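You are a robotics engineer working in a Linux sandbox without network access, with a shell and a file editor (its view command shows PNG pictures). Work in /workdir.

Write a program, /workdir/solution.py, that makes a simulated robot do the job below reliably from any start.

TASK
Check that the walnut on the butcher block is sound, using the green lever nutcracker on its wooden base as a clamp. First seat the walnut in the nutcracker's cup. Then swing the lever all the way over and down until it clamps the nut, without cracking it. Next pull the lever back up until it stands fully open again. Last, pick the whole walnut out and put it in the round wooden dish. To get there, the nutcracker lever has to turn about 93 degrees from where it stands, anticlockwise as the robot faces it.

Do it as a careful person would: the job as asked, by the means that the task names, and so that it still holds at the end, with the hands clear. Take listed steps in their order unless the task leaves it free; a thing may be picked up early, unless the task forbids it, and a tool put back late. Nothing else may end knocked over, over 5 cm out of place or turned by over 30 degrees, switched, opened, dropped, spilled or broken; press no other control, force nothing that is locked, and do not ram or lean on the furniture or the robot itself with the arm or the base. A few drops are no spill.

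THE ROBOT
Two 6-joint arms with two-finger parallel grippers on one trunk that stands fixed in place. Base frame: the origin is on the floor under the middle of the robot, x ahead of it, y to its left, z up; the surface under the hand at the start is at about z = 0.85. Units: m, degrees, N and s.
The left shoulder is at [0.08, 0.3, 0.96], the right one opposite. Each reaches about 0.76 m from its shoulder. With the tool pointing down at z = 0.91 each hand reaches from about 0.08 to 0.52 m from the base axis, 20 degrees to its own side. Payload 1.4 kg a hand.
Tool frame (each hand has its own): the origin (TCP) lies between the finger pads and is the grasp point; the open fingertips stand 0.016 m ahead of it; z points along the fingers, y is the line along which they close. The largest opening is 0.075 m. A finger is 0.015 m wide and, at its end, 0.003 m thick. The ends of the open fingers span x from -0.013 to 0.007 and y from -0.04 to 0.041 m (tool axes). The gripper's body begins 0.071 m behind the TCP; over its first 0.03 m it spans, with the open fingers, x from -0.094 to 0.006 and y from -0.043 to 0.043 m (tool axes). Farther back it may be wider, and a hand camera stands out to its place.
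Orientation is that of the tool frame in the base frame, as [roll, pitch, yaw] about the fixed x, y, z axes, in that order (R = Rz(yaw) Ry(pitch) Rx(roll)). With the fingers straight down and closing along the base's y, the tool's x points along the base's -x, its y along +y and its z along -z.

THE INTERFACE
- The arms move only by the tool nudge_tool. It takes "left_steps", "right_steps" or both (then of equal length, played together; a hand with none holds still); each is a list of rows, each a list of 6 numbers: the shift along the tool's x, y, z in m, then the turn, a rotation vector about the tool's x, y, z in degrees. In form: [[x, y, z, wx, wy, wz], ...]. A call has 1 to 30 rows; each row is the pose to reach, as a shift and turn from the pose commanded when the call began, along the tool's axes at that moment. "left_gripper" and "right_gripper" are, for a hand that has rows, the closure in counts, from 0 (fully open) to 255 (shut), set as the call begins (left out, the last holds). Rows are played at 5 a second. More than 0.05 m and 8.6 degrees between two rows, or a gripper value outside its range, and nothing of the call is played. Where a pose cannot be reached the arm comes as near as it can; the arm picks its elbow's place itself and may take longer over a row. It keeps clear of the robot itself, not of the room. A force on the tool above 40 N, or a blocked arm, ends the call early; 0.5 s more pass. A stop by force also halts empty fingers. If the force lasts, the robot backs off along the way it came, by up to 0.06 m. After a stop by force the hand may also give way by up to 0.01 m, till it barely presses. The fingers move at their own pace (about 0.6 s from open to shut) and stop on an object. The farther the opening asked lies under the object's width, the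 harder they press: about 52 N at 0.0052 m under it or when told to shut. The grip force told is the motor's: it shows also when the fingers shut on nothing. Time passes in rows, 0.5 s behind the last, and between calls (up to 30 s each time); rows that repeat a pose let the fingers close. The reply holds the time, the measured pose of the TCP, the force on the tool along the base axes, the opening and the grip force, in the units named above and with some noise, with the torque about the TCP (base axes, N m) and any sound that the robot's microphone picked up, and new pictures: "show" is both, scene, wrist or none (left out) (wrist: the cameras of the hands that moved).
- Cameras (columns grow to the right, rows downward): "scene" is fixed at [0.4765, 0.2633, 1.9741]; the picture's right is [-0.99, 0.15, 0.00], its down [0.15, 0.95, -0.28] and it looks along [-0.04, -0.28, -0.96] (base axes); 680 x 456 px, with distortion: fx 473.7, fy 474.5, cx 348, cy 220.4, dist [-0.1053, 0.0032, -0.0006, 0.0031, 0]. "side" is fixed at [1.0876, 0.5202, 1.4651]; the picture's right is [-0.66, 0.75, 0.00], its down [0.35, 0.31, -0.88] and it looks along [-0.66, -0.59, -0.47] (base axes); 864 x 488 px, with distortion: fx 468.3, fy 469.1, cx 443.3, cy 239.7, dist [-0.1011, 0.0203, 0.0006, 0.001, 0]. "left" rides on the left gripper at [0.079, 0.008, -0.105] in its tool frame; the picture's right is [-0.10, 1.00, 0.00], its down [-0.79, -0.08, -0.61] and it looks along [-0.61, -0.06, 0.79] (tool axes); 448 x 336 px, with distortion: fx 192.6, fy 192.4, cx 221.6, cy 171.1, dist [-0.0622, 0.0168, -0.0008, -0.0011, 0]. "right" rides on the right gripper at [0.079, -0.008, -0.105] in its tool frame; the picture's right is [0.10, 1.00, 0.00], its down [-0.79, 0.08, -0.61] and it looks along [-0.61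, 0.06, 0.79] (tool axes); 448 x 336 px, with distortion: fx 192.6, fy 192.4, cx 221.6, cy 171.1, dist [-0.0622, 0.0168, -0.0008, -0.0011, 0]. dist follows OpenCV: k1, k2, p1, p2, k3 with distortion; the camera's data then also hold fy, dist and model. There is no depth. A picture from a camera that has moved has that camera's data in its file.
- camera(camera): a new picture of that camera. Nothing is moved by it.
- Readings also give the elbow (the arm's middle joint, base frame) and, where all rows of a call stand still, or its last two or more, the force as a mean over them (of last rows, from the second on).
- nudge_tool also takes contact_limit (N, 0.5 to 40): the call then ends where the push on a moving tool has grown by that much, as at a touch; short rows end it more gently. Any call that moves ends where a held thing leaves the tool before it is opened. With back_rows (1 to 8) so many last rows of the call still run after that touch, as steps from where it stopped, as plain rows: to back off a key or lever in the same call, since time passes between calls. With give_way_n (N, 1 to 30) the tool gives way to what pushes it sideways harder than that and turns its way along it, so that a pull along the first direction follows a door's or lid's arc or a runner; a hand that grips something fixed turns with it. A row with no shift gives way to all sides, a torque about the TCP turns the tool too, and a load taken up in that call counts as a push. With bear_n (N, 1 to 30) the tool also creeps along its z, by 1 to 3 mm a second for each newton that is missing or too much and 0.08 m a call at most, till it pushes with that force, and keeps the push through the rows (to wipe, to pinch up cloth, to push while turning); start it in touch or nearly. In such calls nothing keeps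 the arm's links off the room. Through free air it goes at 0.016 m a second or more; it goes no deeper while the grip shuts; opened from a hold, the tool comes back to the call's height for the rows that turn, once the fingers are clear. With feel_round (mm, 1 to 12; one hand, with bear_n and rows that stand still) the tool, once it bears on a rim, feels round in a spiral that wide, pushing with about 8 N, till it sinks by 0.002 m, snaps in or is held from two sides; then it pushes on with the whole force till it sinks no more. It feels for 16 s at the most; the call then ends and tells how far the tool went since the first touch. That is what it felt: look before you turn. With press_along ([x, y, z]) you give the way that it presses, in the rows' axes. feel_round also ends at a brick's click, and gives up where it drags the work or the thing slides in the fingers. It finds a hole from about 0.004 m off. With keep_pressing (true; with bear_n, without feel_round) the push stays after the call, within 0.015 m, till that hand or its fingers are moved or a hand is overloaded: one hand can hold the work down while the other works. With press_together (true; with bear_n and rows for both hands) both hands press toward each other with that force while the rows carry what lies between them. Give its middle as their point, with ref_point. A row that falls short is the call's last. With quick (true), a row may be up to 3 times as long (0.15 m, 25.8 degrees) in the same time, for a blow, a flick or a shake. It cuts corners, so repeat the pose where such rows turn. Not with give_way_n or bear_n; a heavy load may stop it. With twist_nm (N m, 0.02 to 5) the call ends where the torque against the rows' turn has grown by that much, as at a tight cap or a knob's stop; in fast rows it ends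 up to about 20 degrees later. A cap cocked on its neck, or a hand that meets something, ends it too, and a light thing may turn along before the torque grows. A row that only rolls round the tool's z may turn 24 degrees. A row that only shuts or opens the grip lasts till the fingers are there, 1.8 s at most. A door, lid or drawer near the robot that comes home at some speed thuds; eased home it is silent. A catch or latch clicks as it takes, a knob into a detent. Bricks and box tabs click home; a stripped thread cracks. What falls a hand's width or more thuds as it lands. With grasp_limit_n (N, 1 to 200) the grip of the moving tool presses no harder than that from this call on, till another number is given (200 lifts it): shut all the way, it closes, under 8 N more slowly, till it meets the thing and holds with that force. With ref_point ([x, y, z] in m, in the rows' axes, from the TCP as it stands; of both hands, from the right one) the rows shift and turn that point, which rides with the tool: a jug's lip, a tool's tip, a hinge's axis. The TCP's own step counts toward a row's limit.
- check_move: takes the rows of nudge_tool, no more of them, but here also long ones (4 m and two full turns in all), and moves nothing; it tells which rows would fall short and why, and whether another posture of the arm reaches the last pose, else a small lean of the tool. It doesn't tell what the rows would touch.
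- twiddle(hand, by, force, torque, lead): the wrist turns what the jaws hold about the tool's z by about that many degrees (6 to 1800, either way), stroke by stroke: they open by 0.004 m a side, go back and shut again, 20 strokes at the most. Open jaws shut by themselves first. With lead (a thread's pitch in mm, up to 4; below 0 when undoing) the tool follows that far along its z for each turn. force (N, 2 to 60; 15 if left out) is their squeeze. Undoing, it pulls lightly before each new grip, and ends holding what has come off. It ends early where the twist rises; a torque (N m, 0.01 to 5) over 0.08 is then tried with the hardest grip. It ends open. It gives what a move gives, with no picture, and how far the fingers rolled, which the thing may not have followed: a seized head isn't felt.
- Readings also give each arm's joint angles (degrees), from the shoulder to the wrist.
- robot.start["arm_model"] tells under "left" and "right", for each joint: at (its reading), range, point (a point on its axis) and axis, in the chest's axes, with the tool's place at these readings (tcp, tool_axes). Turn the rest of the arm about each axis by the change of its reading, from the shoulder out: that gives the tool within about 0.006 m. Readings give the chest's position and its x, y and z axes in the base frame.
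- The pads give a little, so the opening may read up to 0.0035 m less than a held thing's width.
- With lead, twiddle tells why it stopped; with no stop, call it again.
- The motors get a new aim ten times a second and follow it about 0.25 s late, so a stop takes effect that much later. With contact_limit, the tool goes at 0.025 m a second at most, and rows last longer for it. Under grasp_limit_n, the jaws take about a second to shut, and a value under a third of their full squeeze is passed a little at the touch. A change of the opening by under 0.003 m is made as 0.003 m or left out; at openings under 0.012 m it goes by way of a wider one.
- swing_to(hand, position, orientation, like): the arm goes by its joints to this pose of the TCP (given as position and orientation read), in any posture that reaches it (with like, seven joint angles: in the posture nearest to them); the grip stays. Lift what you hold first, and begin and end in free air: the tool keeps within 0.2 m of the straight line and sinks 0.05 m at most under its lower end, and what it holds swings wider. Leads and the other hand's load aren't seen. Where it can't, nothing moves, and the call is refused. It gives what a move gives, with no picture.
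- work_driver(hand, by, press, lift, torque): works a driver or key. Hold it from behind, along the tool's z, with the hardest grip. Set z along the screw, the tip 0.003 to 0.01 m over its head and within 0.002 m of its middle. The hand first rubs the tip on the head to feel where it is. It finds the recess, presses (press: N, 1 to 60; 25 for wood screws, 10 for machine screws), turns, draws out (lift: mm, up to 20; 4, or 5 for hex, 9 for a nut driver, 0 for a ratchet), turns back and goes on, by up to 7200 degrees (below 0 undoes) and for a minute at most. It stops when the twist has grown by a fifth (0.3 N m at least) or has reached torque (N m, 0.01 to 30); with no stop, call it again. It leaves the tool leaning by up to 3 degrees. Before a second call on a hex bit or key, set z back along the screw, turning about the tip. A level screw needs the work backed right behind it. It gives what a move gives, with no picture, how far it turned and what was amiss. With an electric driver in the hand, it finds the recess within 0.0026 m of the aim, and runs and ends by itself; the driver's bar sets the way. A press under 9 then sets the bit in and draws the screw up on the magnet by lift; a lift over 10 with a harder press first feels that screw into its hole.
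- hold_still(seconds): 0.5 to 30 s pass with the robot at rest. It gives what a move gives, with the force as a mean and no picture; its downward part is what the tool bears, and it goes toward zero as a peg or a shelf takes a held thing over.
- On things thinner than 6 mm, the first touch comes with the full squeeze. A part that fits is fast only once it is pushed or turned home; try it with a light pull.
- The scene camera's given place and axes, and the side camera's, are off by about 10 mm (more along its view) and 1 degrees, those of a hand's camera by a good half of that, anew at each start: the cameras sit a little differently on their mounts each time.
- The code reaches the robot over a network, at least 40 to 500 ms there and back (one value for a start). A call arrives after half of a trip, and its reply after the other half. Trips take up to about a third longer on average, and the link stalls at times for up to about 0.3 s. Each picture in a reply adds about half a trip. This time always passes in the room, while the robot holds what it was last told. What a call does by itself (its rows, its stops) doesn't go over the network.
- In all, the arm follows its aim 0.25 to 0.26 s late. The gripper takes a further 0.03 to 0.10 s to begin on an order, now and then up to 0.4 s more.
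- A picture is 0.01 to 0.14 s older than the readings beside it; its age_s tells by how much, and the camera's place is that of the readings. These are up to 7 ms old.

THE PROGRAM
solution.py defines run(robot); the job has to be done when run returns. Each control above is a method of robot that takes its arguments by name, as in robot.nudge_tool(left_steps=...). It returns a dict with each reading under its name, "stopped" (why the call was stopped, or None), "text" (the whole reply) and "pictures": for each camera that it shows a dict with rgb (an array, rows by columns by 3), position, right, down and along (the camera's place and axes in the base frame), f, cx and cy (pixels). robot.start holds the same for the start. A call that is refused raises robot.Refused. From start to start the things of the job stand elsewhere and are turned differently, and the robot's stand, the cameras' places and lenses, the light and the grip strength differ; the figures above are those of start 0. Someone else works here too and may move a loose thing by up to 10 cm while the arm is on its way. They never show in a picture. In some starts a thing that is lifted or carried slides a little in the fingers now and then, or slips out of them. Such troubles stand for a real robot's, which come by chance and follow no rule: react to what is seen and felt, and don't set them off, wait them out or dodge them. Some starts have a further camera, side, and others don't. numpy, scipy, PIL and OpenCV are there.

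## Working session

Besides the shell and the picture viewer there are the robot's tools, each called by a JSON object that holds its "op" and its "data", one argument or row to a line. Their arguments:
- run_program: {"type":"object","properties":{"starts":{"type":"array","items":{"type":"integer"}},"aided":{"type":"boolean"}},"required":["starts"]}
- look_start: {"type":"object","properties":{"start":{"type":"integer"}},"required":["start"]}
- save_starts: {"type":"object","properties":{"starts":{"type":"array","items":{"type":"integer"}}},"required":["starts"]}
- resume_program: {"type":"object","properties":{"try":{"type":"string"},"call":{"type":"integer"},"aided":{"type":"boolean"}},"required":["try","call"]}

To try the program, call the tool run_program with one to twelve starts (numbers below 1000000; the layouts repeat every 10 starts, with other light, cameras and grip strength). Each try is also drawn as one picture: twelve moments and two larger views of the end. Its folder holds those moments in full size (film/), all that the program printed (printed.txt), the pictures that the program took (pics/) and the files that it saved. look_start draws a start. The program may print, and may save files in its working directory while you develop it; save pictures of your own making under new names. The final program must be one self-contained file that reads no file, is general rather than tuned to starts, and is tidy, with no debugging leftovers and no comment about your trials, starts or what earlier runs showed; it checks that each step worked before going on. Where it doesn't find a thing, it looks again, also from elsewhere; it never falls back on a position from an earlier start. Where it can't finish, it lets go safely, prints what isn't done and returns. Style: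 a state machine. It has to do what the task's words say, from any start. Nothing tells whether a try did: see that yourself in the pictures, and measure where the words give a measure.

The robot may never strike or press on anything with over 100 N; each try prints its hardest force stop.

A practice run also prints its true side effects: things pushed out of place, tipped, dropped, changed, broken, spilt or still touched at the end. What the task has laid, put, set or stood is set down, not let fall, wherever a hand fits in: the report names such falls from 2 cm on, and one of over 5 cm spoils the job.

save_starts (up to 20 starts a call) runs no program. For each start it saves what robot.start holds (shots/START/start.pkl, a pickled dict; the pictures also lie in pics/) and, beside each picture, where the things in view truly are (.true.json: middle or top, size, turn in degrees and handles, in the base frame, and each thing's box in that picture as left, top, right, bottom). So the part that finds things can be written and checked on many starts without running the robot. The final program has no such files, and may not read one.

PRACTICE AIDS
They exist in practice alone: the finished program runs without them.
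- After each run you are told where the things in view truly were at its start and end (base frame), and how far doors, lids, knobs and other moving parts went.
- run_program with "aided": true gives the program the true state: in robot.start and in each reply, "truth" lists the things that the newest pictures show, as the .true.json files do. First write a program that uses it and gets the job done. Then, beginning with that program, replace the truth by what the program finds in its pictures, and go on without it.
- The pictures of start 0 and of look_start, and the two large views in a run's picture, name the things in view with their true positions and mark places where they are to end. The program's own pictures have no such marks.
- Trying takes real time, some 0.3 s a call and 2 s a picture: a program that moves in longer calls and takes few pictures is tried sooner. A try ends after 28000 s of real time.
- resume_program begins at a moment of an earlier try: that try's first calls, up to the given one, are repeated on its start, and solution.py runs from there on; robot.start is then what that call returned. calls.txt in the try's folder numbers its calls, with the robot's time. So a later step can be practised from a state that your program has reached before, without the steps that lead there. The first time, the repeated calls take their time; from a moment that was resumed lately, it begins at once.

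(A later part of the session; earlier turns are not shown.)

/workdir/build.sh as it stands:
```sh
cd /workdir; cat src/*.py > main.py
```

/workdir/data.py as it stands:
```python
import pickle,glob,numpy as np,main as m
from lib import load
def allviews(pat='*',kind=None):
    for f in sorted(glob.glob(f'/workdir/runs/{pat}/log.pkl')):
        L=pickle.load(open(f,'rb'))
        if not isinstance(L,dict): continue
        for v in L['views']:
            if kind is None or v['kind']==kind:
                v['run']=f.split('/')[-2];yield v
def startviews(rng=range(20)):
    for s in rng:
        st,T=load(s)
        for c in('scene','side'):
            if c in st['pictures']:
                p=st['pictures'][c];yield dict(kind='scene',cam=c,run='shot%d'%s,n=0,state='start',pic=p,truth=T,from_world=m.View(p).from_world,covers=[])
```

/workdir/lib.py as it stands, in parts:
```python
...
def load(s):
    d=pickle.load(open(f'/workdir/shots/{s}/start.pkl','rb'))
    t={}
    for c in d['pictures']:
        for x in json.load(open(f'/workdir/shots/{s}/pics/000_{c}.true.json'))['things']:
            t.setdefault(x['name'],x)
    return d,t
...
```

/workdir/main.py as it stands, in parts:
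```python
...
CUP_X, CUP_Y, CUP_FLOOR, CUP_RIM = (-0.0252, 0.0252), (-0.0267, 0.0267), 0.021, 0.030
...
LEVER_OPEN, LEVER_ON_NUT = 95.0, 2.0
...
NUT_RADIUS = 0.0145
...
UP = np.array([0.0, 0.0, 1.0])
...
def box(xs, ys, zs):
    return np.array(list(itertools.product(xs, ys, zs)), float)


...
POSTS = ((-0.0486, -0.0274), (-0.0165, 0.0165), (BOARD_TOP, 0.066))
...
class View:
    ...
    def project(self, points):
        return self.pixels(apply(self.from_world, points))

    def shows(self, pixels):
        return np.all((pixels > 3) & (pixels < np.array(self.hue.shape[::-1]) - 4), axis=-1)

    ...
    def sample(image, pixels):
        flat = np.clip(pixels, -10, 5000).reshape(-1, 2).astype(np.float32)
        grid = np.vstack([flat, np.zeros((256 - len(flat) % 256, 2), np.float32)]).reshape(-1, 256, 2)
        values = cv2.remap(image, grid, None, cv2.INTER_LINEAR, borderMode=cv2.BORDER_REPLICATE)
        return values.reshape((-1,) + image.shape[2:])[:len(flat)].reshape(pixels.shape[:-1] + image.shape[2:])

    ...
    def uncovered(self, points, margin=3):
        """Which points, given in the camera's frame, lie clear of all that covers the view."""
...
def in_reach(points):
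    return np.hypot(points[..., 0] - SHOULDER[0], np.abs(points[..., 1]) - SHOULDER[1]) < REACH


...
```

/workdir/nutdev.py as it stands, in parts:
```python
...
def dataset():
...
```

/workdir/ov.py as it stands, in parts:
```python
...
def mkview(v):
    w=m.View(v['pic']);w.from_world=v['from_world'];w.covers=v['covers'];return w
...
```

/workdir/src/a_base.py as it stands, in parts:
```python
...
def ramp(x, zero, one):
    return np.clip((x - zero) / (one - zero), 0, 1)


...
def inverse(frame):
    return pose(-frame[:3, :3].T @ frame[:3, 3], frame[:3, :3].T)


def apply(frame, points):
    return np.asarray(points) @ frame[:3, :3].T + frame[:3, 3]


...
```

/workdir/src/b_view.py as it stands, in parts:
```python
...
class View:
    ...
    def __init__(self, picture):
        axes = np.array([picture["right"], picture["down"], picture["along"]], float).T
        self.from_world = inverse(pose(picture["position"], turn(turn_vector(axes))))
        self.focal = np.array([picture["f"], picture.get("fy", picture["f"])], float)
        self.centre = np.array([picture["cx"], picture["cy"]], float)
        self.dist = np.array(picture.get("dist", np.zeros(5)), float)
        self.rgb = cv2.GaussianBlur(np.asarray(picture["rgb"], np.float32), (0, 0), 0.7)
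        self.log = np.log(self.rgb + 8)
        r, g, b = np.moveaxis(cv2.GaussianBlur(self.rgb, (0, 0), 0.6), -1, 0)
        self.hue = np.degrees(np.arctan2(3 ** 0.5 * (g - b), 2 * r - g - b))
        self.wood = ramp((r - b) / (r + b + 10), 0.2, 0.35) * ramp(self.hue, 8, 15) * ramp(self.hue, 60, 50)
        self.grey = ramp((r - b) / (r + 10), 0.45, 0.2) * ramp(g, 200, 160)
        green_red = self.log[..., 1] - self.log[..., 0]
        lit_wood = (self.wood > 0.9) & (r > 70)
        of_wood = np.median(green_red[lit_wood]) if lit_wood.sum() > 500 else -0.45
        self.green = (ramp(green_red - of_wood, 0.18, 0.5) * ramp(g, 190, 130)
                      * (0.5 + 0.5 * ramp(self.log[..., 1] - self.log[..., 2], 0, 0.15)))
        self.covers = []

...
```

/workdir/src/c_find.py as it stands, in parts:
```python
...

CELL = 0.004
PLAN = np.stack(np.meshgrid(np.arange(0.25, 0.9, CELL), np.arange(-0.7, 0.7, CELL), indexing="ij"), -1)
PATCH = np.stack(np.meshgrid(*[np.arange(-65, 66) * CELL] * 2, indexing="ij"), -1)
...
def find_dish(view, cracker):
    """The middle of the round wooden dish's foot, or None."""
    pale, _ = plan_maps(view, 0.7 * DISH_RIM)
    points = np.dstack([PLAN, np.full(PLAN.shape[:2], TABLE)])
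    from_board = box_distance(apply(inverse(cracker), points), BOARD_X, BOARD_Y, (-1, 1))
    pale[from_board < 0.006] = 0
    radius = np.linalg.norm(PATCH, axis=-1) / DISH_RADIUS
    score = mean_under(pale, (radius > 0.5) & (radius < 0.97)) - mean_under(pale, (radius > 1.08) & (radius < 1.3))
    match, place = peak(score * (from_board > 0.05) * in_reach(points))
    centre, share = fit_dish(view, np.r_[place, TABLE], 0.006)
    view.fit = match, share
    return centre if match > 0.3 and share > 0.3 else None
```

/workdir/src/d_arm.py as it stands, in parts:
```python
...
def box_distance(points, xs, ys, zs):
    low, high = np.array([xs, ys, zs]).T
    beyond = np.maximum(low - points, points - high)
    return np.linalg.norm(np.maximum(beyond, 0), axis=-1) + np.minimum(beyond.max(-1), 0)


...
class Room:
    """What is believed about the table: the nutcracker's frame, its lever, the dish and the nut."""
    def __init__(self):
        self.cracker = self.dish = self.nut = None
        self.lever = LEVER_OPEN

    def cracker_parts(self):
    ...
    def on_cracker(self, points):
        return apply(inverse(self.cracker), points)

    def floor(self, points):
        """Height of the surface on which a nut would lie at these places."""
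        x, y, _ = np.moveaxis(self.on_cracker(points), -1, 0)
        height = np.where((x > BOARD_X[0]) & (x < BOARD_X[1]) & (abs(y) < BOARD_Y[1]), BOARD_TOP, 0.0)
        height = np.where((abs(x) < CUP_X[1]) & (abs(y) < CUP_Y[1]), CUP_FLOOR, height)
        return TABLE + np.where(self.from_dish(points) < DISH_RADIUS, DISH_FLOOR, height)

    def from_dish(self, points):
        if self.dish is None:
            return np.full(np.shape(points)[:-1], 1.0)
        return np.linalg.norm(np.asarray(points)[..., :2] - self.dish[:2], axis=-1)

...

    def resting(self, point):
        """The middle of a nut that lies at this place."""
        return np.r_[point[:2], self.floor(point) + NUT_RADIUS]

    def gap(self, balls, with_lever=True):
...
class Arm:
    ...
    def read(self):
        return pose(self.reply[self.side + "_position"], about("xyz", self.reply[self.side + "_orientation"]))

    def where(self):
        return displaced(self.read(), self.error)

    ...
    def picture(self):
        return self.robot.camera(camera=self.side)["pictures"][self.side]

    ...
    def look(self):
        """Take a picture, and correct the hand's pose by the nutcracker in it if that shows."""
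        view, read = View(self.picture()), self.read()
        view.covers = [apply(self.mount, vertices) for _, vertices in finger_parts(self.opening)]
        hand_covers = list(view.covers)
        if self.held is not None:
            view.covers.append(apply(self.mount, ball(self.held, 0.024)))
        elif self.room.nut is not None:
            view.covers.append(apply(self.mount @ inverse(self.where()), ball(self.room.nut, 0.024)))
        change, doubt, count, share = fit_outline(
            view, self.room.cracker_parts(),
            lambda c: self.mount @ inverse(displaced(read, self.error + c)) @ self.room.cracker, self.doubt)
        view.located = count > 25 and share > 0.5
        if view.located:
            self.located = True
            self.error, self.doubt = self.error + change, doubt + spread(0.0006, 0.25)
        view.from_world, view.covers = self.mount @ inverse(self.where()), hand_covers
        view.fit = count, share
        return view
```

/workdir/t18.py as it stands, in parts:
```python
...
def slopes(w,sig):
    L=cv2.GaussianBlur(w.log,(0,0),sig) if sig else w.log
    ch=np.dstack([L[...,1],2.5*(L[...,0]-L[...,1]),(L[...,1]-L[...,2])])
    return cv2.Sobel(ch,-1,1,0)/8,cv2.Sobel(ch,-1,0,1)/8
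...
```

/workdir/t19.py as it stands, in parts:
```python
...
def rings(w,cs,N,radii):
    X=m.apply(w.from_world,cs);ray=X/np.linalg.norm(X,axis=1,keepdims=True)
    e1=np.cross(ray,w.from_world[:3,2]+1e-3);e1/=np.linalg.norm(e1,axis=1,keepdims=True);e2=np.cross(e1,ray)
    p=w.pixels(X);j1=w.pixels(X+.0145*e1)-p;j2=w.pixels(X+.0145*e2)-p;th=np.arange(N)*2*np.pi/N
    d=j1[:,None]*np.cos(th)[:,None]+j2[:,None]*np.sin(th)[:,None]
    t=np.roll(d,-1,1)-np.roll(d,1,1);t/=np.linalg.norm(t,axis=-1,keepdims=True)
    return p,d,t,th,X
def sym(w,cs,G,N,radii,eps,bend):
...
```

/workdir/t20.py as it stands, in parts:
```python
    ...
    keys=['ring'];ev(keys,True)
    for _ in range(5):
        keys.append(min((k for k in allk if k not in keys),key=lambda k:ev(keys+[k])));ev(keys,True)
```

View /workdir/v/a.png

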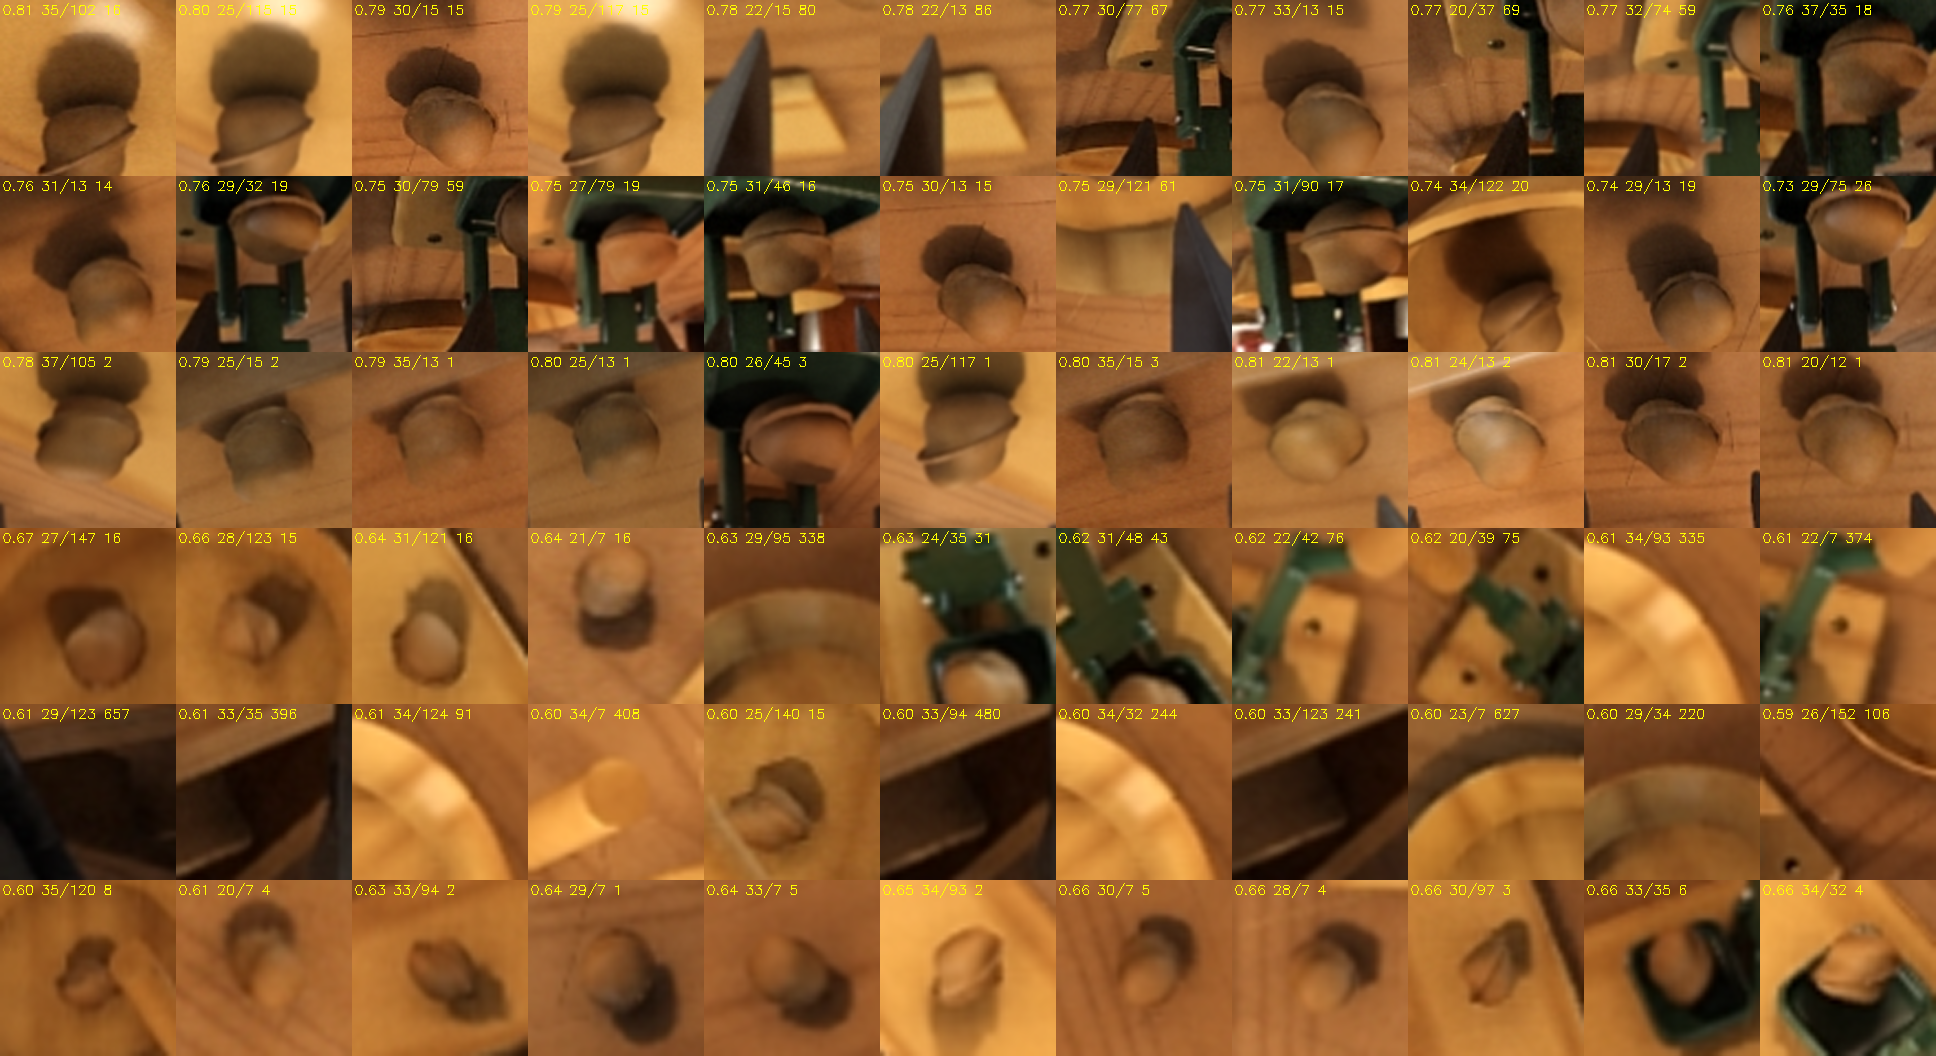

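```bash
cd /workdir; cat > t23.py <<'E'
import pickle,numpy as np,cv2,main as m,sys,time
from nutdev import dataset
from ov import mkview
from scipy.ndimage import maximum_filter
from t18 import slopes
from t19 import sym,rings
D=dataset();coarse={i:c for i,c,s in pickle.load(open('coarse.pkl','rb'))}
def feats(w,cs,G,eps):
    p,d,t,th,X=rings(w,cs,24,None);p=p[:,None]
    gx,gy=G;O=np.dstack([(gx*gx-gy*gy).sum(-1),2*(gx*gy).sum(-1)])/((gx*gx+gy*gy).sum(-1)+eps**2)[...,None]
    n2=-np.stack([t[...,0]**2-t[...,1]**2,2*t[...,0]*t[...,1]],-1)
    al=lambda k:(w.sample(O,p+k*d)*n2).sum(-1);S=lambda im,k:w.sample(im,p+k*d)
    ev=np.array([al(k) for k in(.92,1.02,1.12,1.22,1.32)]);best=ev.max(0)
    ray=X/np.linalg.norm(X,axis=1,keepdims=True);steep=np.linalg.norm(np.cross(ray,w.from_world[:3,2]),axis=1)
    up=np.sin(th)*steep[:,None];inn=S(w.log,.6);out=S(w.log,1.45);mi=inn.mean(1);mo=np.median(out,1);gb=lambda a:a[...,1]-a[...,2];rg=lambda a:a[...,0]-a[...,1]
    return dict(ring=best.mean(1),wring=(best*S(w.wood,.7)).mean(1),ringmean=ev.mean((0,2)),inring=al(.7).mean(1),wood=S(w.wood,.7).mean(1),
      top=np.clip((inn[...,1]*up).mean(1),-.15,.15),top2=np.clip((out[...,1]*up).mean(1),-.15,.15),under=np.clip(out[...,1].min(1)-mi[:,1],-.8,0),
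      dgb=np.clip(gb(mi)-gb(mo),-.2,.2),drg=np.clip(rg(mi)-rg(mo),-.15,.15),rim=np.clip(S(w.log,.3)[...,1].mean(1)-S(w.log,.9)[...,1].mean(1),-.3,.3),
      std=np.minimum(inn[...,1].std(1),.4),dark=np.clip(mi[:,1]-mo[:,1],-1,.3),low=np.sort(best,1)[:,:12].mean(1)),w.shows(p[:,0])&w.uncovered(X,12)&(X[:,2]>.05)
def one(i):
    v=D[i];rows=[]
    w=mkview(v);room=m.Room();room.cracker=v['C'];room.dish=v['dish'];wrist=v['kind']=='look'
    if wrist and i not in coarse: return []
    c=coarse[i] if wrist else v['c'];Xc=m.apply(w.from_world,c);dist=np.linalg.norm(Xc)
    if not w.shows(w.project(c)): return []
    g=np.stack(np.meshgrid(*( [np.arange(-.12,.12,.0025)+v['c'][k]+.001 for k in(0,1)] if wrist else [np.arange(.36,.72,.0025),np.arange(-.55,.55,.0025)]),indexing='ij'),-1)
    rest=lambda g:np.concatenate([g,room.floor(np.concatenate([g,0*g[...,:1]],-1))[...,None]+.0145],-1)
    cs=rest(g).reshape(-1,3)
    F,ok=feats(w,cs,slopes(w,1.0 if wrist else 0),.012 if wrist else .025);ok&=m.in_reach(cs)
    q=room.on_cracker(cs);ok&=(abs(room.from_dish(cs)-.08)>.012)&((m.box_distance(q,(m.POSTS[0][0],m.CUP_X[1]),m.CUP_Y,(-1,1))>.008)|(abs(q[:,:2]).max(1)<.02))
    s=((F['ring']-.25*F['ringmean']+.3*F['top'])*ok*(F['wood']>.4)).reshape(g.shape[:2]);pk=np.flatnonzero((s==maximum_filter(s,5))&(s>0));pk=pk[np.argsort(-s.ravel()[pk])][:14]
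    G=slopes(w,.5 if wrist else 0);fine=m.box(*[np.arange(-.005,.0051,.001)]*2,[0])
    for rank,k in enumerate(pk):
        f,_=sym(w,cs[k]+fine,G,48,np.arange(.88,1.36,.04),.03,20);j=f['sym'].argmax()
        off=m.apply(w.from_world,cs[k]+fine[j])-Xc;ray=Xc/dist;perp=np.linalg.norm(off-off@ray*ray)
        rows.append((i,v['cam'],perp,dict({a:b[k] for a,b in F.items()},sym=f['sym'][j]),cs[k]+fine[j],rank))
    return rows
if __name__=='__main__':
    from multiprocessing import Pool
    cv2.setNumThreads(1)
    rows=sum(Pool(2).map(one,range(len(D))),[]);pickle.dump(rows,open('rows2.pkl','wb'))
E
time OMP_NUM_THREADS=1 python3 t23.py; sed -i "s/for cams in.*/for cams in(('left','right'),('scene',),('left','right','scene')):/; s/range(5)/range(6)/" t20.py; python3 t20.py
```

```text
('left', 'right') {'ring': 1.0} loss 261 bad 9 of 124 [('20', 12), ('25', 115), ('25', 117), ('30', 13), ('30', 15), ('30', 17), ('30', 77), ('35', 102), ('37', 35)] margin [-0.05  0.03  0.14] pos [0.71 0.75 0.82] neg [0.68 0.75 0.86]
('left', 'right') {'ring': 1.0, 'top': 0.71} loss 147 bad 6 of 124 [('20', 12), ('25', 115), ('25', 117), ('30', 13), ('30', 15), ('35', 102)] margin [0.03 0.06 0.18] pos [0.78 0.81 0.87] neg [0.7  0.79 0.88]
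('left', 'right') {'ring': 1.0, 'top': 0.51, 'top2': 0.38} loss 111 bad 1 of 124 [('35', 102)] margin [0.05 0.1  0.23] pos [0.81 0.84 0.9 ] neg [0.67 0.79 0.84]
('left', 'right') {'ring': 1.0, 'top': 0.39, 'top2': 0.55, 'drg': 0.35} loss 86 bad 0 of 124 [] margin [0.08 0.12 0.24] pos [0.8  0.84 0.91] neg [0.68 0.77 0.84]
('left', 'right') {'ring': 1.0, 'top': 0.34, 'top2': 0.42, 'drg': 0.23, 'ringmean': -0.21} loss 78 bad 0 of 124 [] margin [0.08 0.09 0.21] pos [0.73 0.76 0.82] neg [0.61 0.69 0.73]
('left', 'right') {'ring': 1.0, 'top': 0.24, 'top2': 0.41, 'drg': 0.28, 'ringmean': -0.21, 'rim': 0.08} loss 69 bad 0 of 124 [] margin [0.07 0.1  0.21] pos [0.73 0.75 0.82] neg [0.62 0.69 0.72]
('left', 'right') {'ring': 1.0, 'top': 0.17, 'top2': 0.54, 'drg': 0.27, 'ringmean': -0.14, 'rim': 0.19, 'dark': -0.08} loss 58 bad 0 of 124 [] margin [0.1  0.13 0.24] pos [0.79 0.82 0.89] neg [0.65 0.73 0.77]
('scene',) {'ring': 1.0} loss 182 bad 7 of 60 [('20', 7), ('31', 161), ('29', 7), ('33', 7), ('34', 7), ('34', 32), ('34', 93)] margin [-0.05 -0.    0.14] pos [0.6  0.7  0.77] neg [0.62 0.76 0.8 ]
('scene',) {'ring': 1.0, 'top2': 1.58} loss 121 bad 2 of 60 [('25', 140), ('31', 161)] margin [0.03 0.03 0.18] pos [0.67 0.71 0.81] neg [0.62 0.74 0.8 ]
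('scene',) {'ring': 1.0, 'top2': 1.59, 'rim': 0.2} loss 104 bad 0 of 60 [] margin [0.04 0.07 0.18] pos [0.68 0.74 0.83] neg [0.65 0.73 0.8 ]
('scene',) {'ring': 1.0, 'top2': 1.86, 'rim': 0.28, 'dgb': -0.38} loss 81 bad 0 of 60 [] margin [0.07 0.08 0.23] pos [0.7  0.77 0.87] neg [0.64 0.72 0.84]
('scene',) {'ring': 1.0, 'top2': 1.34, 'rim': 0.34, 'dgb': -0.37, 'inring': -0.18} loss 66 bad 0 of 60 [] margin [0.09 0.11 0.21] pos [0.68 0.75 0.83] neg [0.6  0.69 0.81]
('scene',) {'ring': 1.0, 'top2': 0.99, 'rim': 0.28, 'dgb': -0.26, 'inring': -0.12, 'ringmean': -0.26} loss 59 bad 0 of 60 [] margin [0.09 0.1  0.17] pos [0.59 0.63 0.7 ] neg [0.52 0.59 0.66]
('scene',) {'ring': 1.0, 'top2': 1.79, 'rim': 0.46, 'dgb': -0.43, 'inring': -0.19, 'ringmean': -0.47, 'low': 0.48} loss 52 bad 0 of 60 [] margin [0.14 0.15 0.29] pos [0.76 0.82 0.94] neg [0.65 0.74 0.88]
('left', 'right', 'scene') {'ring': 1.0} loss 523 bad 16 of 184 [('20', 7), ('20', 12), ('25', 115), ('25', 117), ('31', 161), ('29', 7), ('30', 13), ('30', 15), ('30', 17), ('30', 77)] margin [-0.05  0.01  0.14] pos [0.66 0.72 0.81] neg [0.67 0.76 0.86]
('left', 'right', 'scene') {'ring': 1.0, 'top2': 0.54} loss 417 bad 6 of 184 [('20', 7), ('31', 161), ('29', 7), ('33', 7), ('34', 93), ('37', 35)] margin [0.02 0.05 0.2 ] pos [0.67 0.75 0.86] neg [0.65 0.76 0.84]
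('left', 'right', 'scene') {'ring': 1.0, 'top2': 1.07, 'sym': 0.61} loss 311 bad 3 of 184 [('31', 161), ('33', 7), ('37', 35)] margin [0.07 0.1  0.35] pos [1.09 1.19 1.36] neg [1.01 1.16 1.26]
('left', 'right', 'scene') {'ring': 1.0, 'top2': 0.85, 'sym': 0.59, 'inring': -0.21} loss 275 bad 4 of 184 [('31', 161), ('28', 123), ('33', 7), ('37', 35)] margin [0.08 0.11 0.34] pos [1.03 1.13 1.3 ] neg [0.95 1.09 1.2 ]
('left', 'right', 'scene') {'ring': 1.0, 'top2': 0.69, 'sym': 0.42, 'inring': -0.22, 'rim': 0.19} loss 244 bad 1 of 184 [('37', 35)] margin [0.11 0.13 0.33] pos [0.93 1.03 1.18] neg [0.86 0.98 1.07]
('left', 'right', 'scene') {'ring': 1.0, 'top2': 0.79, 'sym': 0.54, 'inring': -0.25, 'rim': 0.39, 'dark': -0.15} loss 204 bad 1 of 184 [('28', 123)] margin [0.1  0.16 0.38] pos [1.04 1.13 1.33] neg [0.95 1.08 1.19]
('left', 'right', 'scene') {'ring': 1.0, 'top2': 0.84, 'sym': 0.67, 'inring': -0.29, 'rim': 0.45, 'dark': -0.16, 'dgb': -0.35} loss 184 bad 0 of 184 [] margin [0.15 0.19 0.43] pos [1.15 1.25 1.44] neg [1.02 1.15 1.32]
real	1m37.248s
user	2m50.410s
sys	0m14.160s
```

```bash
cd /workdir; cp -r src src_v1; python3 - <<'E'
import re
s=open('src/c_find.py').read()
s=s.replace("    view.fit = count, share\n","").replace("    view.fit = match, share\n","")
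s+='''

def colour_slopes(view, blur):
    """Slopes along the columns and along the rows of the picture's brightness and of two of its tints."""
    r, g, b = np.moveaxis(cv2.GaussianBlur(view.log, (0, 0), blur), -1, 0)
    channels = np.dstack([g, 2.5 * (r - g), g - b])
    return cv2.Sobel(channels, -1, 1, 0) / 8, cv2.Sobel(channels, -1, 0, 1) / 8


def spokes(view, centres, count):
    """How nuts at these centres would show: the middle pixel, spokes from it to the outline,
    the outline's direction at their ends, and how steeply each spoke points up in the room."""
    seen = apply(view.from_world, centres)
    ray = seen / np.linalg.norm(seen, axis=1, keepdims=True)
    level = np.cross(ray, view.from_world[:3, 2] + 1e-4)
    steepness = np.linalg.norm(level, axis=1, keepdims=True)
    middle, angles = view.pixels(seen), np.arange(count) * 2 * np.pi / count
    aside, up = (view.pixels(seen + NUT_RADIUS * axis / steepness) - middle for axis in (level, np.cross(level, ray)))
    spoke = aside[:, None] * np.cos(angles)[:, None] + up[:, None] * np.sin(angles)[:, None]
    tangent = np.roll(spoke, -1, 1) - np.roll(spoke, 1, 1)
    return middle[:, None], spoke, tangent / np.linalg.norm(tangent, axis=-1, keepdims=True), steepness * np.sin(angles)


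def roundness(view, centres):
    """How much each place looks like a brown ball: a round outline, dim toward its rim, with shade under it."""
    near = view.focal[0] < 300
    gx, gy = colour_slopes(view, 1.0 if near else 0.1)
    strength = (gx * gx + gy * gy).sum(-1, keepdims=True) + (0.012 if near else 0.025) ** 2
    edges = np.dstack([(gy * gy - gx * gx).sum(-1), -2 * (gx * gy).sum(-1)]) / strength
    middle, spoke, tangent, rise = spokes(view, centres, 24)
    tx, ty = np.moveaxis(tangent, -1, 0)
    doubled = np.stack([tx * tx - ty * ty, 2 * tx * ty], -1)

    def at(image, radius):
        return view.sample(image, middle + radius * spoke)

    def edge(radius):
        return (at(edges, radius) * doubled).sum(-1)

    bright, yellow = view.log[..., 1].copy(), view.log[..., 1] - view.log[..., 2]
    around = at(bright, 1.45)
    score = (np.max([edge(radius) for radius in np.arange(0.92, 1.33, 0.1)], 0).mean(1) - 0.27 * edge(0.7).mean(1)
             + 0.8 * np.clip((around * rise).mean(1), -0.15, 0.15)
             + 0.4 * np.clip((at(bright, 0.3) - at(bright, 0.9)).mean(1), -0.3, 0.3)
             + 0.15 * np.clip(np.median(around, 1) - at(bright, 0.6).mean(1), -0.3, 1)
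             + 0.35 * np.clip(np.median(at(yellow, 1.45), 1) - at(yellow, 0.6).mean(1), -0.2, 0.2))
    return score * (at(view.wood, 0.7).mean(1) > 0.4)


def symmetry(view, centres):
    """From 0 to 1: how well a smooth outline of a walnut's size lies evenly about each centre."""
    middle, spoke, tangent, _ = spokes(view, centres, 48)
    radii = np.arange(0.88, 1.36, 0.04)
    pixels = middle[:, None] + spoke[:, :, None] * radii[:, None]
    gx, gy = (view.sample(slope, pixels) for slope in colour_slopes(view, 0.4))
    tx, ty = tangent[:, :, None, :1], tangent[:, :, None, 1:]
    edge = np.maximum(np.linalg.norm(gx * ty - gy * tx, axis=-1) - 0.7 * np.linalg.norm(gx * tx + gy * ty, axis=-1), 0)
    edge = edge / (edge + 0.03) * view.sample(view.wood, pixels - 0.18 * spoke[:, :, None])
    total, bend = np.zeros((len(centres), len(radii))), 20 * (radii[:, None] - radii) ** 2
    for pair in np.moveaxis(np.sqrt(edge[:, :24] * edge[:, 24:]), 1, 0):
        total = (total[:, :, None] - bend).max(1) + pair
    return total.max(1) / 24


def find_nut(view, room, near=None, radius=0.12):
    """The middle of the walnut, within radius of near or else anywhere in reach, or None."""
    spans = [(0.34, 0.74), (-0.6, 0.6)] if near is None else [(c - radius, c + radius) for c in near[:2]]
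    centres = room.resting(box(*[np.arange(*span, 0.0025) for span in spans], [0]))
    seen = apply(view.from_world, centres)
    centres = centres[in_reach(centres) & room.free(centres) & (seen[:, 2] > 0.05)
                      & view.shows(view.pixels(seen)) & view.uncovered(seen, 12)]
    if len(centres) == 0:
        return None
    score = roundness(view, centres)
    if near is not None:
        score -= 0.1 * ramp(np.linalg.norm(centres - near, axis=1), 0.025, 0.08)
    best, nut = NUT_MATCH, None
    for _ in range(6):
        top, centre = score.max(), centres[score.argmax()]
        score[np.linalg.norm(centres - centre, axis=1) < 0.009] = 0
        eye = inverse(view.from_world)[:3, 3]
        across = np.linalg.svd([centre - eye])[2][1:]
        tried = centre + box(*[np.arange(-0.006, 0.0061, 0.00075)] * 2, [0])[:, :2] @ across
        even = symmetry(view, tried)
        if top + 0.6 * even.max() > best:
            ray = tried[even.argmax()] - eye
            best, nut = top + 0.6 * even.max(), eye + ray * (centre - eye)[2] / ray[2]
    view.match = best
    return nut
'''
s=s.replace("CELL = 0.004\n","CELL, NUT_MATCH = 0.004, 1.08\n")
open('src/c_find.py','w').write(s)
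s=open('src/d_arm.py').read()
s=s.replace('''    def resting(self, point):
        """The middle of a nut that lies at this place."""
        return np.r_[point[:2], self.floor(point) + NUT_RADIUS]
''','''    def resting(self, points):
        """The middles of nuts that lie at these places."""
        return points * (1, 1, 0) + (self.floor(points) + NUT_RADIUS)[..., None] * UP

    def free(self, points):
        """Where a nut could lie: not on the dish's rim, the cup's wall or the posts, nor where none was found."""
        own = self.on_cracker(points)
        metal = box_distance(own, (POSTS[0][0], CUP_X[1]), CUP_Y, (-1, 1))
        free = (np.abs(self.from_dish(points) - 0.08) > 0.012) & ((metal > 0.008) | (np.abs(own[:, :2]).max(1) < 0.02))
        for place in self.decoys:
            free &= np.linalg.norm(points - place, axis=1) > 0.02
        return free
''').replace("        self.lever = LEVER_OPEN\n","        self.lever, self.decoys = LEVER_OPEN, []\n")
open('src/d_arm.py','w').write(s)
E
sh build.sh; cat > t24.py <<'E'
import pickle,numpy as np,cv2,main as m,sys,time
from nutdev import dataset
from ov import mkview
np.set_printoptions(precision=2,suppress=True,linewidth=200)
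D=dataset();coarse={i:c for i,c,s in pickle.load(open('coarse.pkl','rb'))};m.NUT_MATCH=0
def one(i):
    v=D[i];w=mkview(v);room=m.Room();room.cracker=v['C'];room.dish=v['dish'];wrist=v['kind']=='look'
    if wrist and i not in coarse: return None
    near=v['c'] if wrist else None;t=time.time()
    c=m.find_nut(w,room,near);t=time.time()-t;s=w.match
    ref=coarse[i] if wrist else v['c'];X=m.apply(w.from_world,ref);ray=X/np.linalg.norm(X);off=m.apply(w.from_world,c)-X;perp=np.linalg.norm(off-off@ray*ray)
    a=np.radians(np.arange(0,360,45));room.decoys=[c]+list(c+.022*np.c_[np.cos(a),np.sin(a),0*a])
    m.find_nut(w,room,near)
    return v['cam'],v['run'],v['n'],perp,s,w.match,t,c-v['c']
if __name__=='__main__':
    from multiprocessing import Pool
    cv2.setNumThreads(1)
    R=[r for r in Pool(2).map(one,range(len(D))) if r]
    for cams in(('left','right'),('scene',),('side',)):
        Q=[r for r in R if r[0] in cams];A=np.array([r[3:7] for r in Q]);ok=A[:,0]<.009
        print(cams,len(Q),'bad',[(r[1][-2:],r[2],round(r[3]*1000),round(r[4],2)) for r in Q if r[3]>.009],'pos',np.percentile(A[ok,1],(0,2,10,50)),'neg',np.percentile(A[ok,2],(50,75,90,100)),'t',A[:,3].mean(),'err sd',np.array([r[7] for r in Q])[ok].std(0)*1000)
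E
time OMP_NUM_THREADS=1 python3 t24.py
```

```text
('left', 'right') 124 bad [('37', 35, 11, np.float64(1.42))] pos [1.19 1.24 1.32 1.43] neg [0.92 0.99 1.05 1.21] t 0.2607063554948376 err sd [2.05 4.25 0.81]
('scene',) 60 bad [('20', 7, 646, np.float64(1.08)), ('31', 161, 18, np.float64(1.29)), ('28', 123, 14, np.float64(1.19)), ('29', 7, 18, np.float64(1.16)), ('33', 7, 18, np.float64(1.15))] pos [1.07 1.11 1.18 1.32] neg [1.   1.08 1.16 1.21] t 1.1151421626408895 err sd [2.47 2.65 0.79]
('side',) 58 bad [('23', 8, 546, np.float64(1.03)), ('24', 8, 9, np.float64(1.23)), ('26', 8, 415, np.float64(1.28)), ('31', 8, 12, np.float64(1.16)), ('28', 124, 266, np.float64(1.1)), ('30', 8, 153, np.float64(1.09)), ('34', 8, 137, np.float64(1.15)), ('35', 8, 456, np.float64(1.06)), ('37', 126, 53, np.float64(1.14))] pos [1.1  1.16 1.27 1.38] neg [1.11 1.17 1.22 1.29] t 1.1142429195601364 err sd [6.85 3.75 3.2 ]
real	2m49.303s
user	5m4.359s
sys	0m17.352s
```

```bash
cd /workdir; cat > t25.py <<'E'
import pickle,numpy as np,cv2,main as m,sys,time
from nutdev import dataset
from ov import mkview
D=dataset();coarse={i:c for i,c,s in pickle.load(open('coarse.pkl','rb'))};m.NUT_MATCH=0
def feats(view,centres):
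    near = view.focal[0] < 300
    gx, gy = m.colour_slopes(view, 1.0 if near else 0.1)
    en=(gx * gx + gy * gy).sum(-1, keepdims=True)
    strength = en + (0.012 if near else 0.025) ** 2
    edges = np.dstack([(gy * gy - gx * gx).sum(-1), -2 * (gx * gy).sum(-1)]) / strength
    middle, spoke, tangent, rise = m.spokes(view, centres, 24)
    tx, ty = np.moveaxis(tangent, -1, 0);doubled = np.stack([tx * tx - ty * ty, 2 * tx * ty], -1)
    at=lambda im,r:view.sample(im, middle + r * spoke);edge=lambda r:(at(edges, r) * doubled).sum(-1)
    bright, yellow,red = view.log[..., 1].copy(), view.log[..., 1] - view.log[..., 2],view.log[..., 0] - view.log[..., 1]
    ev=np.array([edge(r) for r in np.arange(0.92, 1.33, 0.1)]);best=ev.max(0);around=at(bright,1.45);inn=at(bright,.6);busy=(en[...,0]/(en[...,0]+.04**2)).astype(np.float32)
    return dict(ring=best.mean(1),ringmean=ev.mean((0,2)),inring=edge(.7).mean(1),outring=edge(1.7).mean(1),low=np.sort(best,1)[:,:12].mean(1),pair=np.minimum(best[:,:12],best[:,12:]).mean(1),
     top=np.clip((inn*rise).mean(1),-.15,.15),top2=np.clip((around * rise).mean(1), -0.15, 0.15),rim=np.clip((at(bright, 0.3) - at(bright, 0.9)).mean(1), -0.3, 0.3),
     dark=np.clip(np.median(around, 1) - inn.mean(1), -0.3, .3),dgb=np.clip(np.median(at(yellow, 1.45), 1) - at(yellow, 0.6).mean(1), -0.2, 0.2),
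     drg=np.clip(np.median(at(red, 1.45), 1) - at(red, 0.6).mean(1), -0.15, 0.15),under=np.clip(inn.mean(1)-around.min(1),0,.6),std=np.minimum(inn.std(1),.4),
     busy=at(busy,2.3).mean(1),inbusy=at(busy,.4).mean(1),wood=at(view.wood,.7).mean(1),light=np.clip(inn.mean(1)-np.median(bright),-1,0),owood=at(view.wood,2.3).mean(1))
def one(i):
    v=D[i];view=mkview(v);room=m.Room();room.cracker=v['C'];room.dish=v['dish'];wrist=v['kind']=='look'
    if wrist and i not in coarse: return None
    near=v['c'] if wrist else None;ref=m.find_nut(view,room,coarse[i],.006) if wrist else v['c']
    if not view.shows(view.project(ref)): return None
    spans = [(0.34, 0.74), (-0.6, 0.6)] if near is None else [(c - .12, c + .12) for c in near[:2]]
    centres = room.resting(m.box(*[np.arange(*span, 0.0025) for span in spans], [0]));seen = m.apply(view.from_world, centres)
    centres = centres[m.in_reach(centres) & room.free(centres) & (seen[:, 2] > 0.05) & view.shows(view.pixels(seen)) & view.uncovered(seen, 12)]
    F=feats(view,centres);X=m.apply(view.from_world,ref);ray=X/np.linalg.norm(X);off=m.apply(view.from_world,centres)-X;perp=np.linalg.norm(off-np.outer(off@ray,ray),axis=1)
    k=np.argsort(-(F['ring']*(F['wood']>.4)+(perp<.006)))[:2500]
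    return i,v['cam'],{a:b[k].astype(np.float32) for a,b in F.items()},perp[k],centres[k]
if __name__=='__main__':
    from multiprocessing import Pool
    cv2.setNumThreads(1)
    pickle.dump([r for r in Pool(2).map(one,range(len(D))) if r],open('grid.pkl','wb'))
E
cat > t26.py <<'E'
import pickle,numpy as np
from scipy.optimize import minimize
from scipy.special import logsumexp
np.set_printoptions(precision=2,suppress=True,linewidth=220)
G=pickle.load(open('grid.pkl','rb'))
for cams in(('left','right'),('scene',),('left','right','scene')):
    Q=[g for g in G if g[1] in cams and len(g[3])==2500 and (g[3]<.006).any()];allk=list(Q[0][2]);A={k:np.array([g[2][k] for g in Q]) for k in allk};P=np.array([g[3] for g in Q])
    pos=P<.006;neg=(P>.012)&(A['wood']>.4);far=(P>.04)&neg;cam=np.array([g[1]=='scene' for g in Q])
    def ev(keys,show=False):
        X=np.stack([A[k] for k in keys],-1);sd=X.std((0,1));Z=(X-X.mean((0,1)))/sd
        def f(w):
            s=Z@w[2:].astype(np.float32)+np.where(cam,w[0],w[1])[:,None];a=np.where(pos,s,-99);b=np.where(neg,s,-99)
            la,lb=logsumexp(a,1),logsumexp(b,1);ga=-1/(1+np.exp(la));gb=1/(1+np.exp(-lb));c=np.exp(a-la[:,None])*ga[:,None]+np.exp(b-lb[:,None])*gb[:,None]
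            return np.logaddexp(0,-la).sum()+np.logaddexp(0,lb).sum()+.25*(w[2:]**2).sum(),np.r_[c[cam].sum(),c[~cam].sum(),np.einsum('ij,ijk->k',c,Z)+.5*w[2:]]
        o=minimize(f,np.r_[-8,-8,2,np.zeros(len(keys)-1)],jac=True,method='L-BFGS-B');W=o.x[2:]/sd;W/=abs(W[0]);s=X@W
        a,b,c=(np.where(k,s,-9).max(1) for k in(pos,neg,far))
        if show: print(cams[-1],dict(zip(keys,W.round(2).tolist())),'loss %.0f'%o.fun,'bad',(a<b).sum(),(a<c).sum(),'of',len(a),'mg',np.percentile(a-c,(0,5,50)),'pos',np.percentile(a,(0,5,50)),'far',np.percentile(c,(50,90,100)))
        return o.fun
    keys=['ring']
    for n in range(8):
        keys.append(min((k for k in allk if k not in keys),key=lambda k:ev(keys+[k])));ev(keys,n>1)
E
OMP_NUM_THREADS=1 python3 t25.py; time python3 t26.py
```

```text
right {'ring': 1.0, 'top2': 0.78, 'ringmean': -0.31, 'outring': 0.14} loss 20 bad 0 0 of 124 mg [0.07 0.12 0.23] pos [0.75 0.76 0.83] far [0.6  0.67 0.73]
right {'ring': 1.0, 'top2': 0.69, 'ringmean': -0.27, 'outring': 0.15, 'top': 0.27} loss 18 bad 0 0 of 124 mg [0.09 0.13 0.24] pos [0.76 0.78 0.84] far [0.61 0.68 0.74]
right {'ring': 1.0, 'top2': 1.09, 'ringmean': -0.49, 'outring': 0.25, 'top': 0.5, 'low': 0.48} loss 15 bad 0 0 of 124 mg [0.13 0.21 0.38] pos [1.03 1.07 1.17] far [0.8  0.91 1.  ]
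right {'ring': 1.0, 'top2': 1.37, 'ringmean': -0.65, 'outring': 0.33, 'top': 0.68, 'low': 0.43, 'pair': 0.46} loss 14 bad 0 0 of 124 mg [0.15 0.26 0.49] pos [1.27 1.34 1.47] far [0.98 1.14 1.25]
right {'ring': 1.0, 'top2': 1.37, 'ringmean': -0.67, 'outring': 0.34, 'top': 0.78, 'low': 0.48, 'pair': 0.53, 'wood': 0.29} loss 14 bad 0 0 of 124 mg [0.15 0.29 0.53] pos [1.63 1.7  1.84] far [1.29 1.47 1.6 ]
right {'ring': 1.0, 'top2': 1.07, 'ringmean': -0.75, 'outring': 0.33, 'top': 0.75, 'low': 0.52, 'pair': 0.52, 'wood': 0.45, 'rim': 0.24} loss 12 bad 0 0 of 124 mg [0.2  0.27 0.54] pos [1.77 1.84 1.99] far [1.44 1.6  1.73]
scene {'ring': 1.0, 'under': 0.3, 'busy': -0.33, 'top2': 1.11} loss 26 bad 0 0 of 60 mg [0.05 0.13 0.21] pos [0.65 0.69 0.77] far [0.56 0.66 0.68]
scene {'ring': 1.0, 'under': 0.26, 'busy': -0.29, 'top2': 0.89, 'inring': -0.17} loss 20 bad 0 0 of 60 mg [0.07 0.11 0.21] pos [0.61 0.66 0.75] far [0.53 0.62 0.64]
scene {'ring': 1.0, 'under': 0.26, 'busy': -0.31, 'top2': 0.85, 'inring': -0.16, 'inbusy': 0.1} loss 19 bad 0 0 of 60 mg [0.1  0.14 0.22] pos [0.69 0.73 0.81] far [0.58 0.67 0.69]
scene {'ring': 1.0, 'under': 0.23, 'busy': -0.26, 'top2': 0.89, 'inring': -0.16, 'inbusy': 0.19, 'std': -0.33} loss 14 bad 0 0 of 60 mg [0.1  0.13 0.24] pos [0.73 0.77 0.85] far [0.6  0.71 0.73]
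scene {'ring': 1.0, 'under': 0.24, 'busy': -0.31, 'top2': 0.81, 'inring': -0.22, 'inbusy': 0.2, 'std': -0.47, 'rim': 0.2} loss 13 bad 0 0 of 60 mg [0.14 0.14 0.26] pos [0.73 0.76 0.84] far [0.58 0.68 0.71]
scene {'ring': 1.0, 'under': 0.42, 'busy': -0.52, 'top2': 1.45, 'inring': -0.41, 'inbusy': 0.35, 'std': -0.82, 'rim': 0.31, 'low': 0.55} loss 12 bad 0 0 of 60 mg [0.21 0.26 0.48] pos [1.04 1.1  1.24] far [0.77 0.94 1.03]
scene {'ring': 1.0, 'top2': 0.74, 'ringmean': -0.34, 'under': 0.14} loss 51 bad 2 2 of 184 mg [-0.01  0.08  0.19] pos [0.6  0.65 0.84] far [0.62 0.71 0.78]
scene {'ring': 1.0, 'top2': 0.85, 'ringmean': -0.32, 'under': 0.19, 'busy': -0.11} loss 43 bad 0 0 of 184 mg [0.01 0.11 0.2 ] pos [0.58 0.63 0.84] far [0.61 0.71 0.79]
scene {'ring': 1.0, 'top2': 0.75, 'ringmean': -0.33, 'under': 0.18, 'busy': -0.15, 'inbusy': 0.13} loss 33 bad 0 0 of 184 mg [0.03 0.11 0.19] pos [0.65 0.69 0.87] far [0.63 0.73 0.83]
scene {'ring': 1.0, 'top2': 0.67, 'ringmean': -0.22, 'under': 0.2, 'busy': -0.18, 'inbusy': 0.12, 'inring': -0.1} loss 29 bad 0 0 of 184 mg [0.07 0.13 0.22] pos [0.66 0.7  0.88] far [0.63 0.72 0.8 ]
scene {'ring': 1.0, 'top2': 0.74, 'ringmean': -0.18, 'under': 0.2, 'busy': -0.18, 'inbusy': 0.18, 'inring': -0.12, 'std': -0.17} loss 26 bad 0 0 of 184 mg [0.07 0.12 0.24] pos [0.7  0.75 0.9 ] far [0.65 0.74 0.83]
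scene {'ring': 1.0, 'top2': 0.7, 'ringmean': -0.15, 'under': 0.22, 'busy': -0.24, 'inbusy': 0.16, 'inring': -0.12, 'std': -0.17, 'drg': -0.26} loss 24 bad 0 0 of 184 mg [0.09 0.14 0.25] pos [0.67 0.73 0.89] far [0.63 0.72 0.8 ]
real	5m10.602s
user	7m46.160s
sys	0m12.954s
```

```bash
cd /workdir; python3 - <<'E'
s=open('src/c_find.py').read()
a=s.index('def roundness');b=s.index('def symmetry')
s=s[:a]+'''def roundness(view, centres):
    """How much each place looks like a walnut: a crisp round outline on a calm ground, with shade under it."""
    gx, gy = colour_slopes(view, 1.0 if view.on_hand else 0.1)
    power = (gx * gx + gy * gy).sum(-1)
    edges = np.dstack([(gy * gy - gx * gx).sum(-1), -2 * (gx * gy).sum(-1)])
    edges /= power[..., None] + (0.012 if view.on_hand else 0.025) ** 2
    busy, bright = power / (power + 0.04 ** 2), view.log[..., 1].copy()
    middle, spoke, tangent, rise = spokes(view, centres, 24)
    tx, ty = np.moveaxis(tangent, -1, 0)
    doubled = np.stack([tx * tx - ty * ty, 2 * tx * ty], -1)

    def at(image, radius):
        return view.sample(image, middle + radius * spoke)

    inner, *rings = [(at(edges, radius) * doubled).sum(-1) for radius in (0.7, 0.92, 1.02, 1.12, 1.22, 1.32)]
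    outline = (np.max(rings, 0) - 0.18 * np.mean(rings, 0) - 0.12 * inner).mean(1)
    inside, around = at(bright, 0.6), at(bright, 1.45)
    shade = (0.75 * np.clip((around * rise).mean(1), -0.15, 0.15) - 0.18 * np.minimum(inside.std(1), 0.4)
             + 0.2 * np.clip(inside.mean(1) - around.min(1), 0, 0.6))
    stands_out = 0.19 * (at(busy, 0.4) - at(busy, 2.3)).mean(1)
    return (outline + shade + stands_out) * (at(view.wood, 0.7).mean(1) > 0.4)


'''+s[b:]
a=s.index('    score = roundness(view, centres)')
s=s[:a]+'''    score = roundness(view, centres)
    if near is not None:
        score -= 0.06 * ramp(np.linalg.norm(centres - near, axis=1), 0.025, 0.08)
    view.match = score.max()
    if score.max() < (NUT_NEAR if view.on_hand else NUT_FAR):
        return None
    eye = inverse(view.from_world)[:3, 3]
    ray = centres[score.argmax()] - eye
    across = np.linalg.svd([ray])[2][1:]
    rays = ray + box(*[np.arange(-0.007, 0.0071, 0.0007)] * 2, [0])[:, :2] @ across
    best = rays[symmetry(view, eye + rays).argmax()]
    return eye + best * ray[2] / best[2]
'''
s=s.replace("CELL, NUT_MATCH = 0.004, 1.08\n","CELL, NUT_NEAR, NUT_FAR = 0.004, 0.76, 0.64\n")
open('src/c_find.py','w').write(s)
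s=open('src/b_view.py').read()
s=s.replace('''        self.centre = np.array([picture["cx"]''','''        self.on_hand = self.focal[0] < 300
        self.centre = np.array([picture["cx"]''')
open('src/b_view.py','w').write(s)
E
sh build.sh; sed -i 's/m.NUT_MATCH=0/m.NUT_NEAR=m.NUT_FAR=0/' t24.py; time OMP_NUM_THREADS=1 python3 t24.py
```

```text
('left', 'right') 124 bad [('37', 35, 10, np.float64(0.88))] pos [0.83 0.85 0.88 0.94] neg [0.64 0.68 0.72 0.78] t 0.12647800099465153 err sd [2.22 4.4  0.81]
('scene',) 60 bad [] pos [0.73 0.73 0.75 0.81] neg [0.59 0.64 0.68 0.71] t 0.8694167733192444 err sd [2.68 2.61 0.76]
('side',) 58 bad [('22', 8, 551, np.float64(0.83)), ('23', 8, 543, np.float64(0.72)), ('26', 8, 469, np.float64(0.83)), ('26', 153, 149, np.float64(0.85)), ('31', 8, 13, np.float64(0.76)), ('28', 124, 55, np.float64(0.7)), ('30', 8, 62, np.float64(0.75)), ('32', 97, 687, np.float64(0.78)), ('34', 8, 790, np.float64(0.73)), ('35', 8, 145, np.float64(0.74)), ('37', 126, 53, np.float64(0.82))] pos [0.74 0.75 0.79 0.85] neg [0.76 0.77 0.8  0.84] t 0.8646059693961308 err sd [8.29 3.81 4.02]
real	2m0.889s
user	3m35.723s
sys	0m17.367s
```

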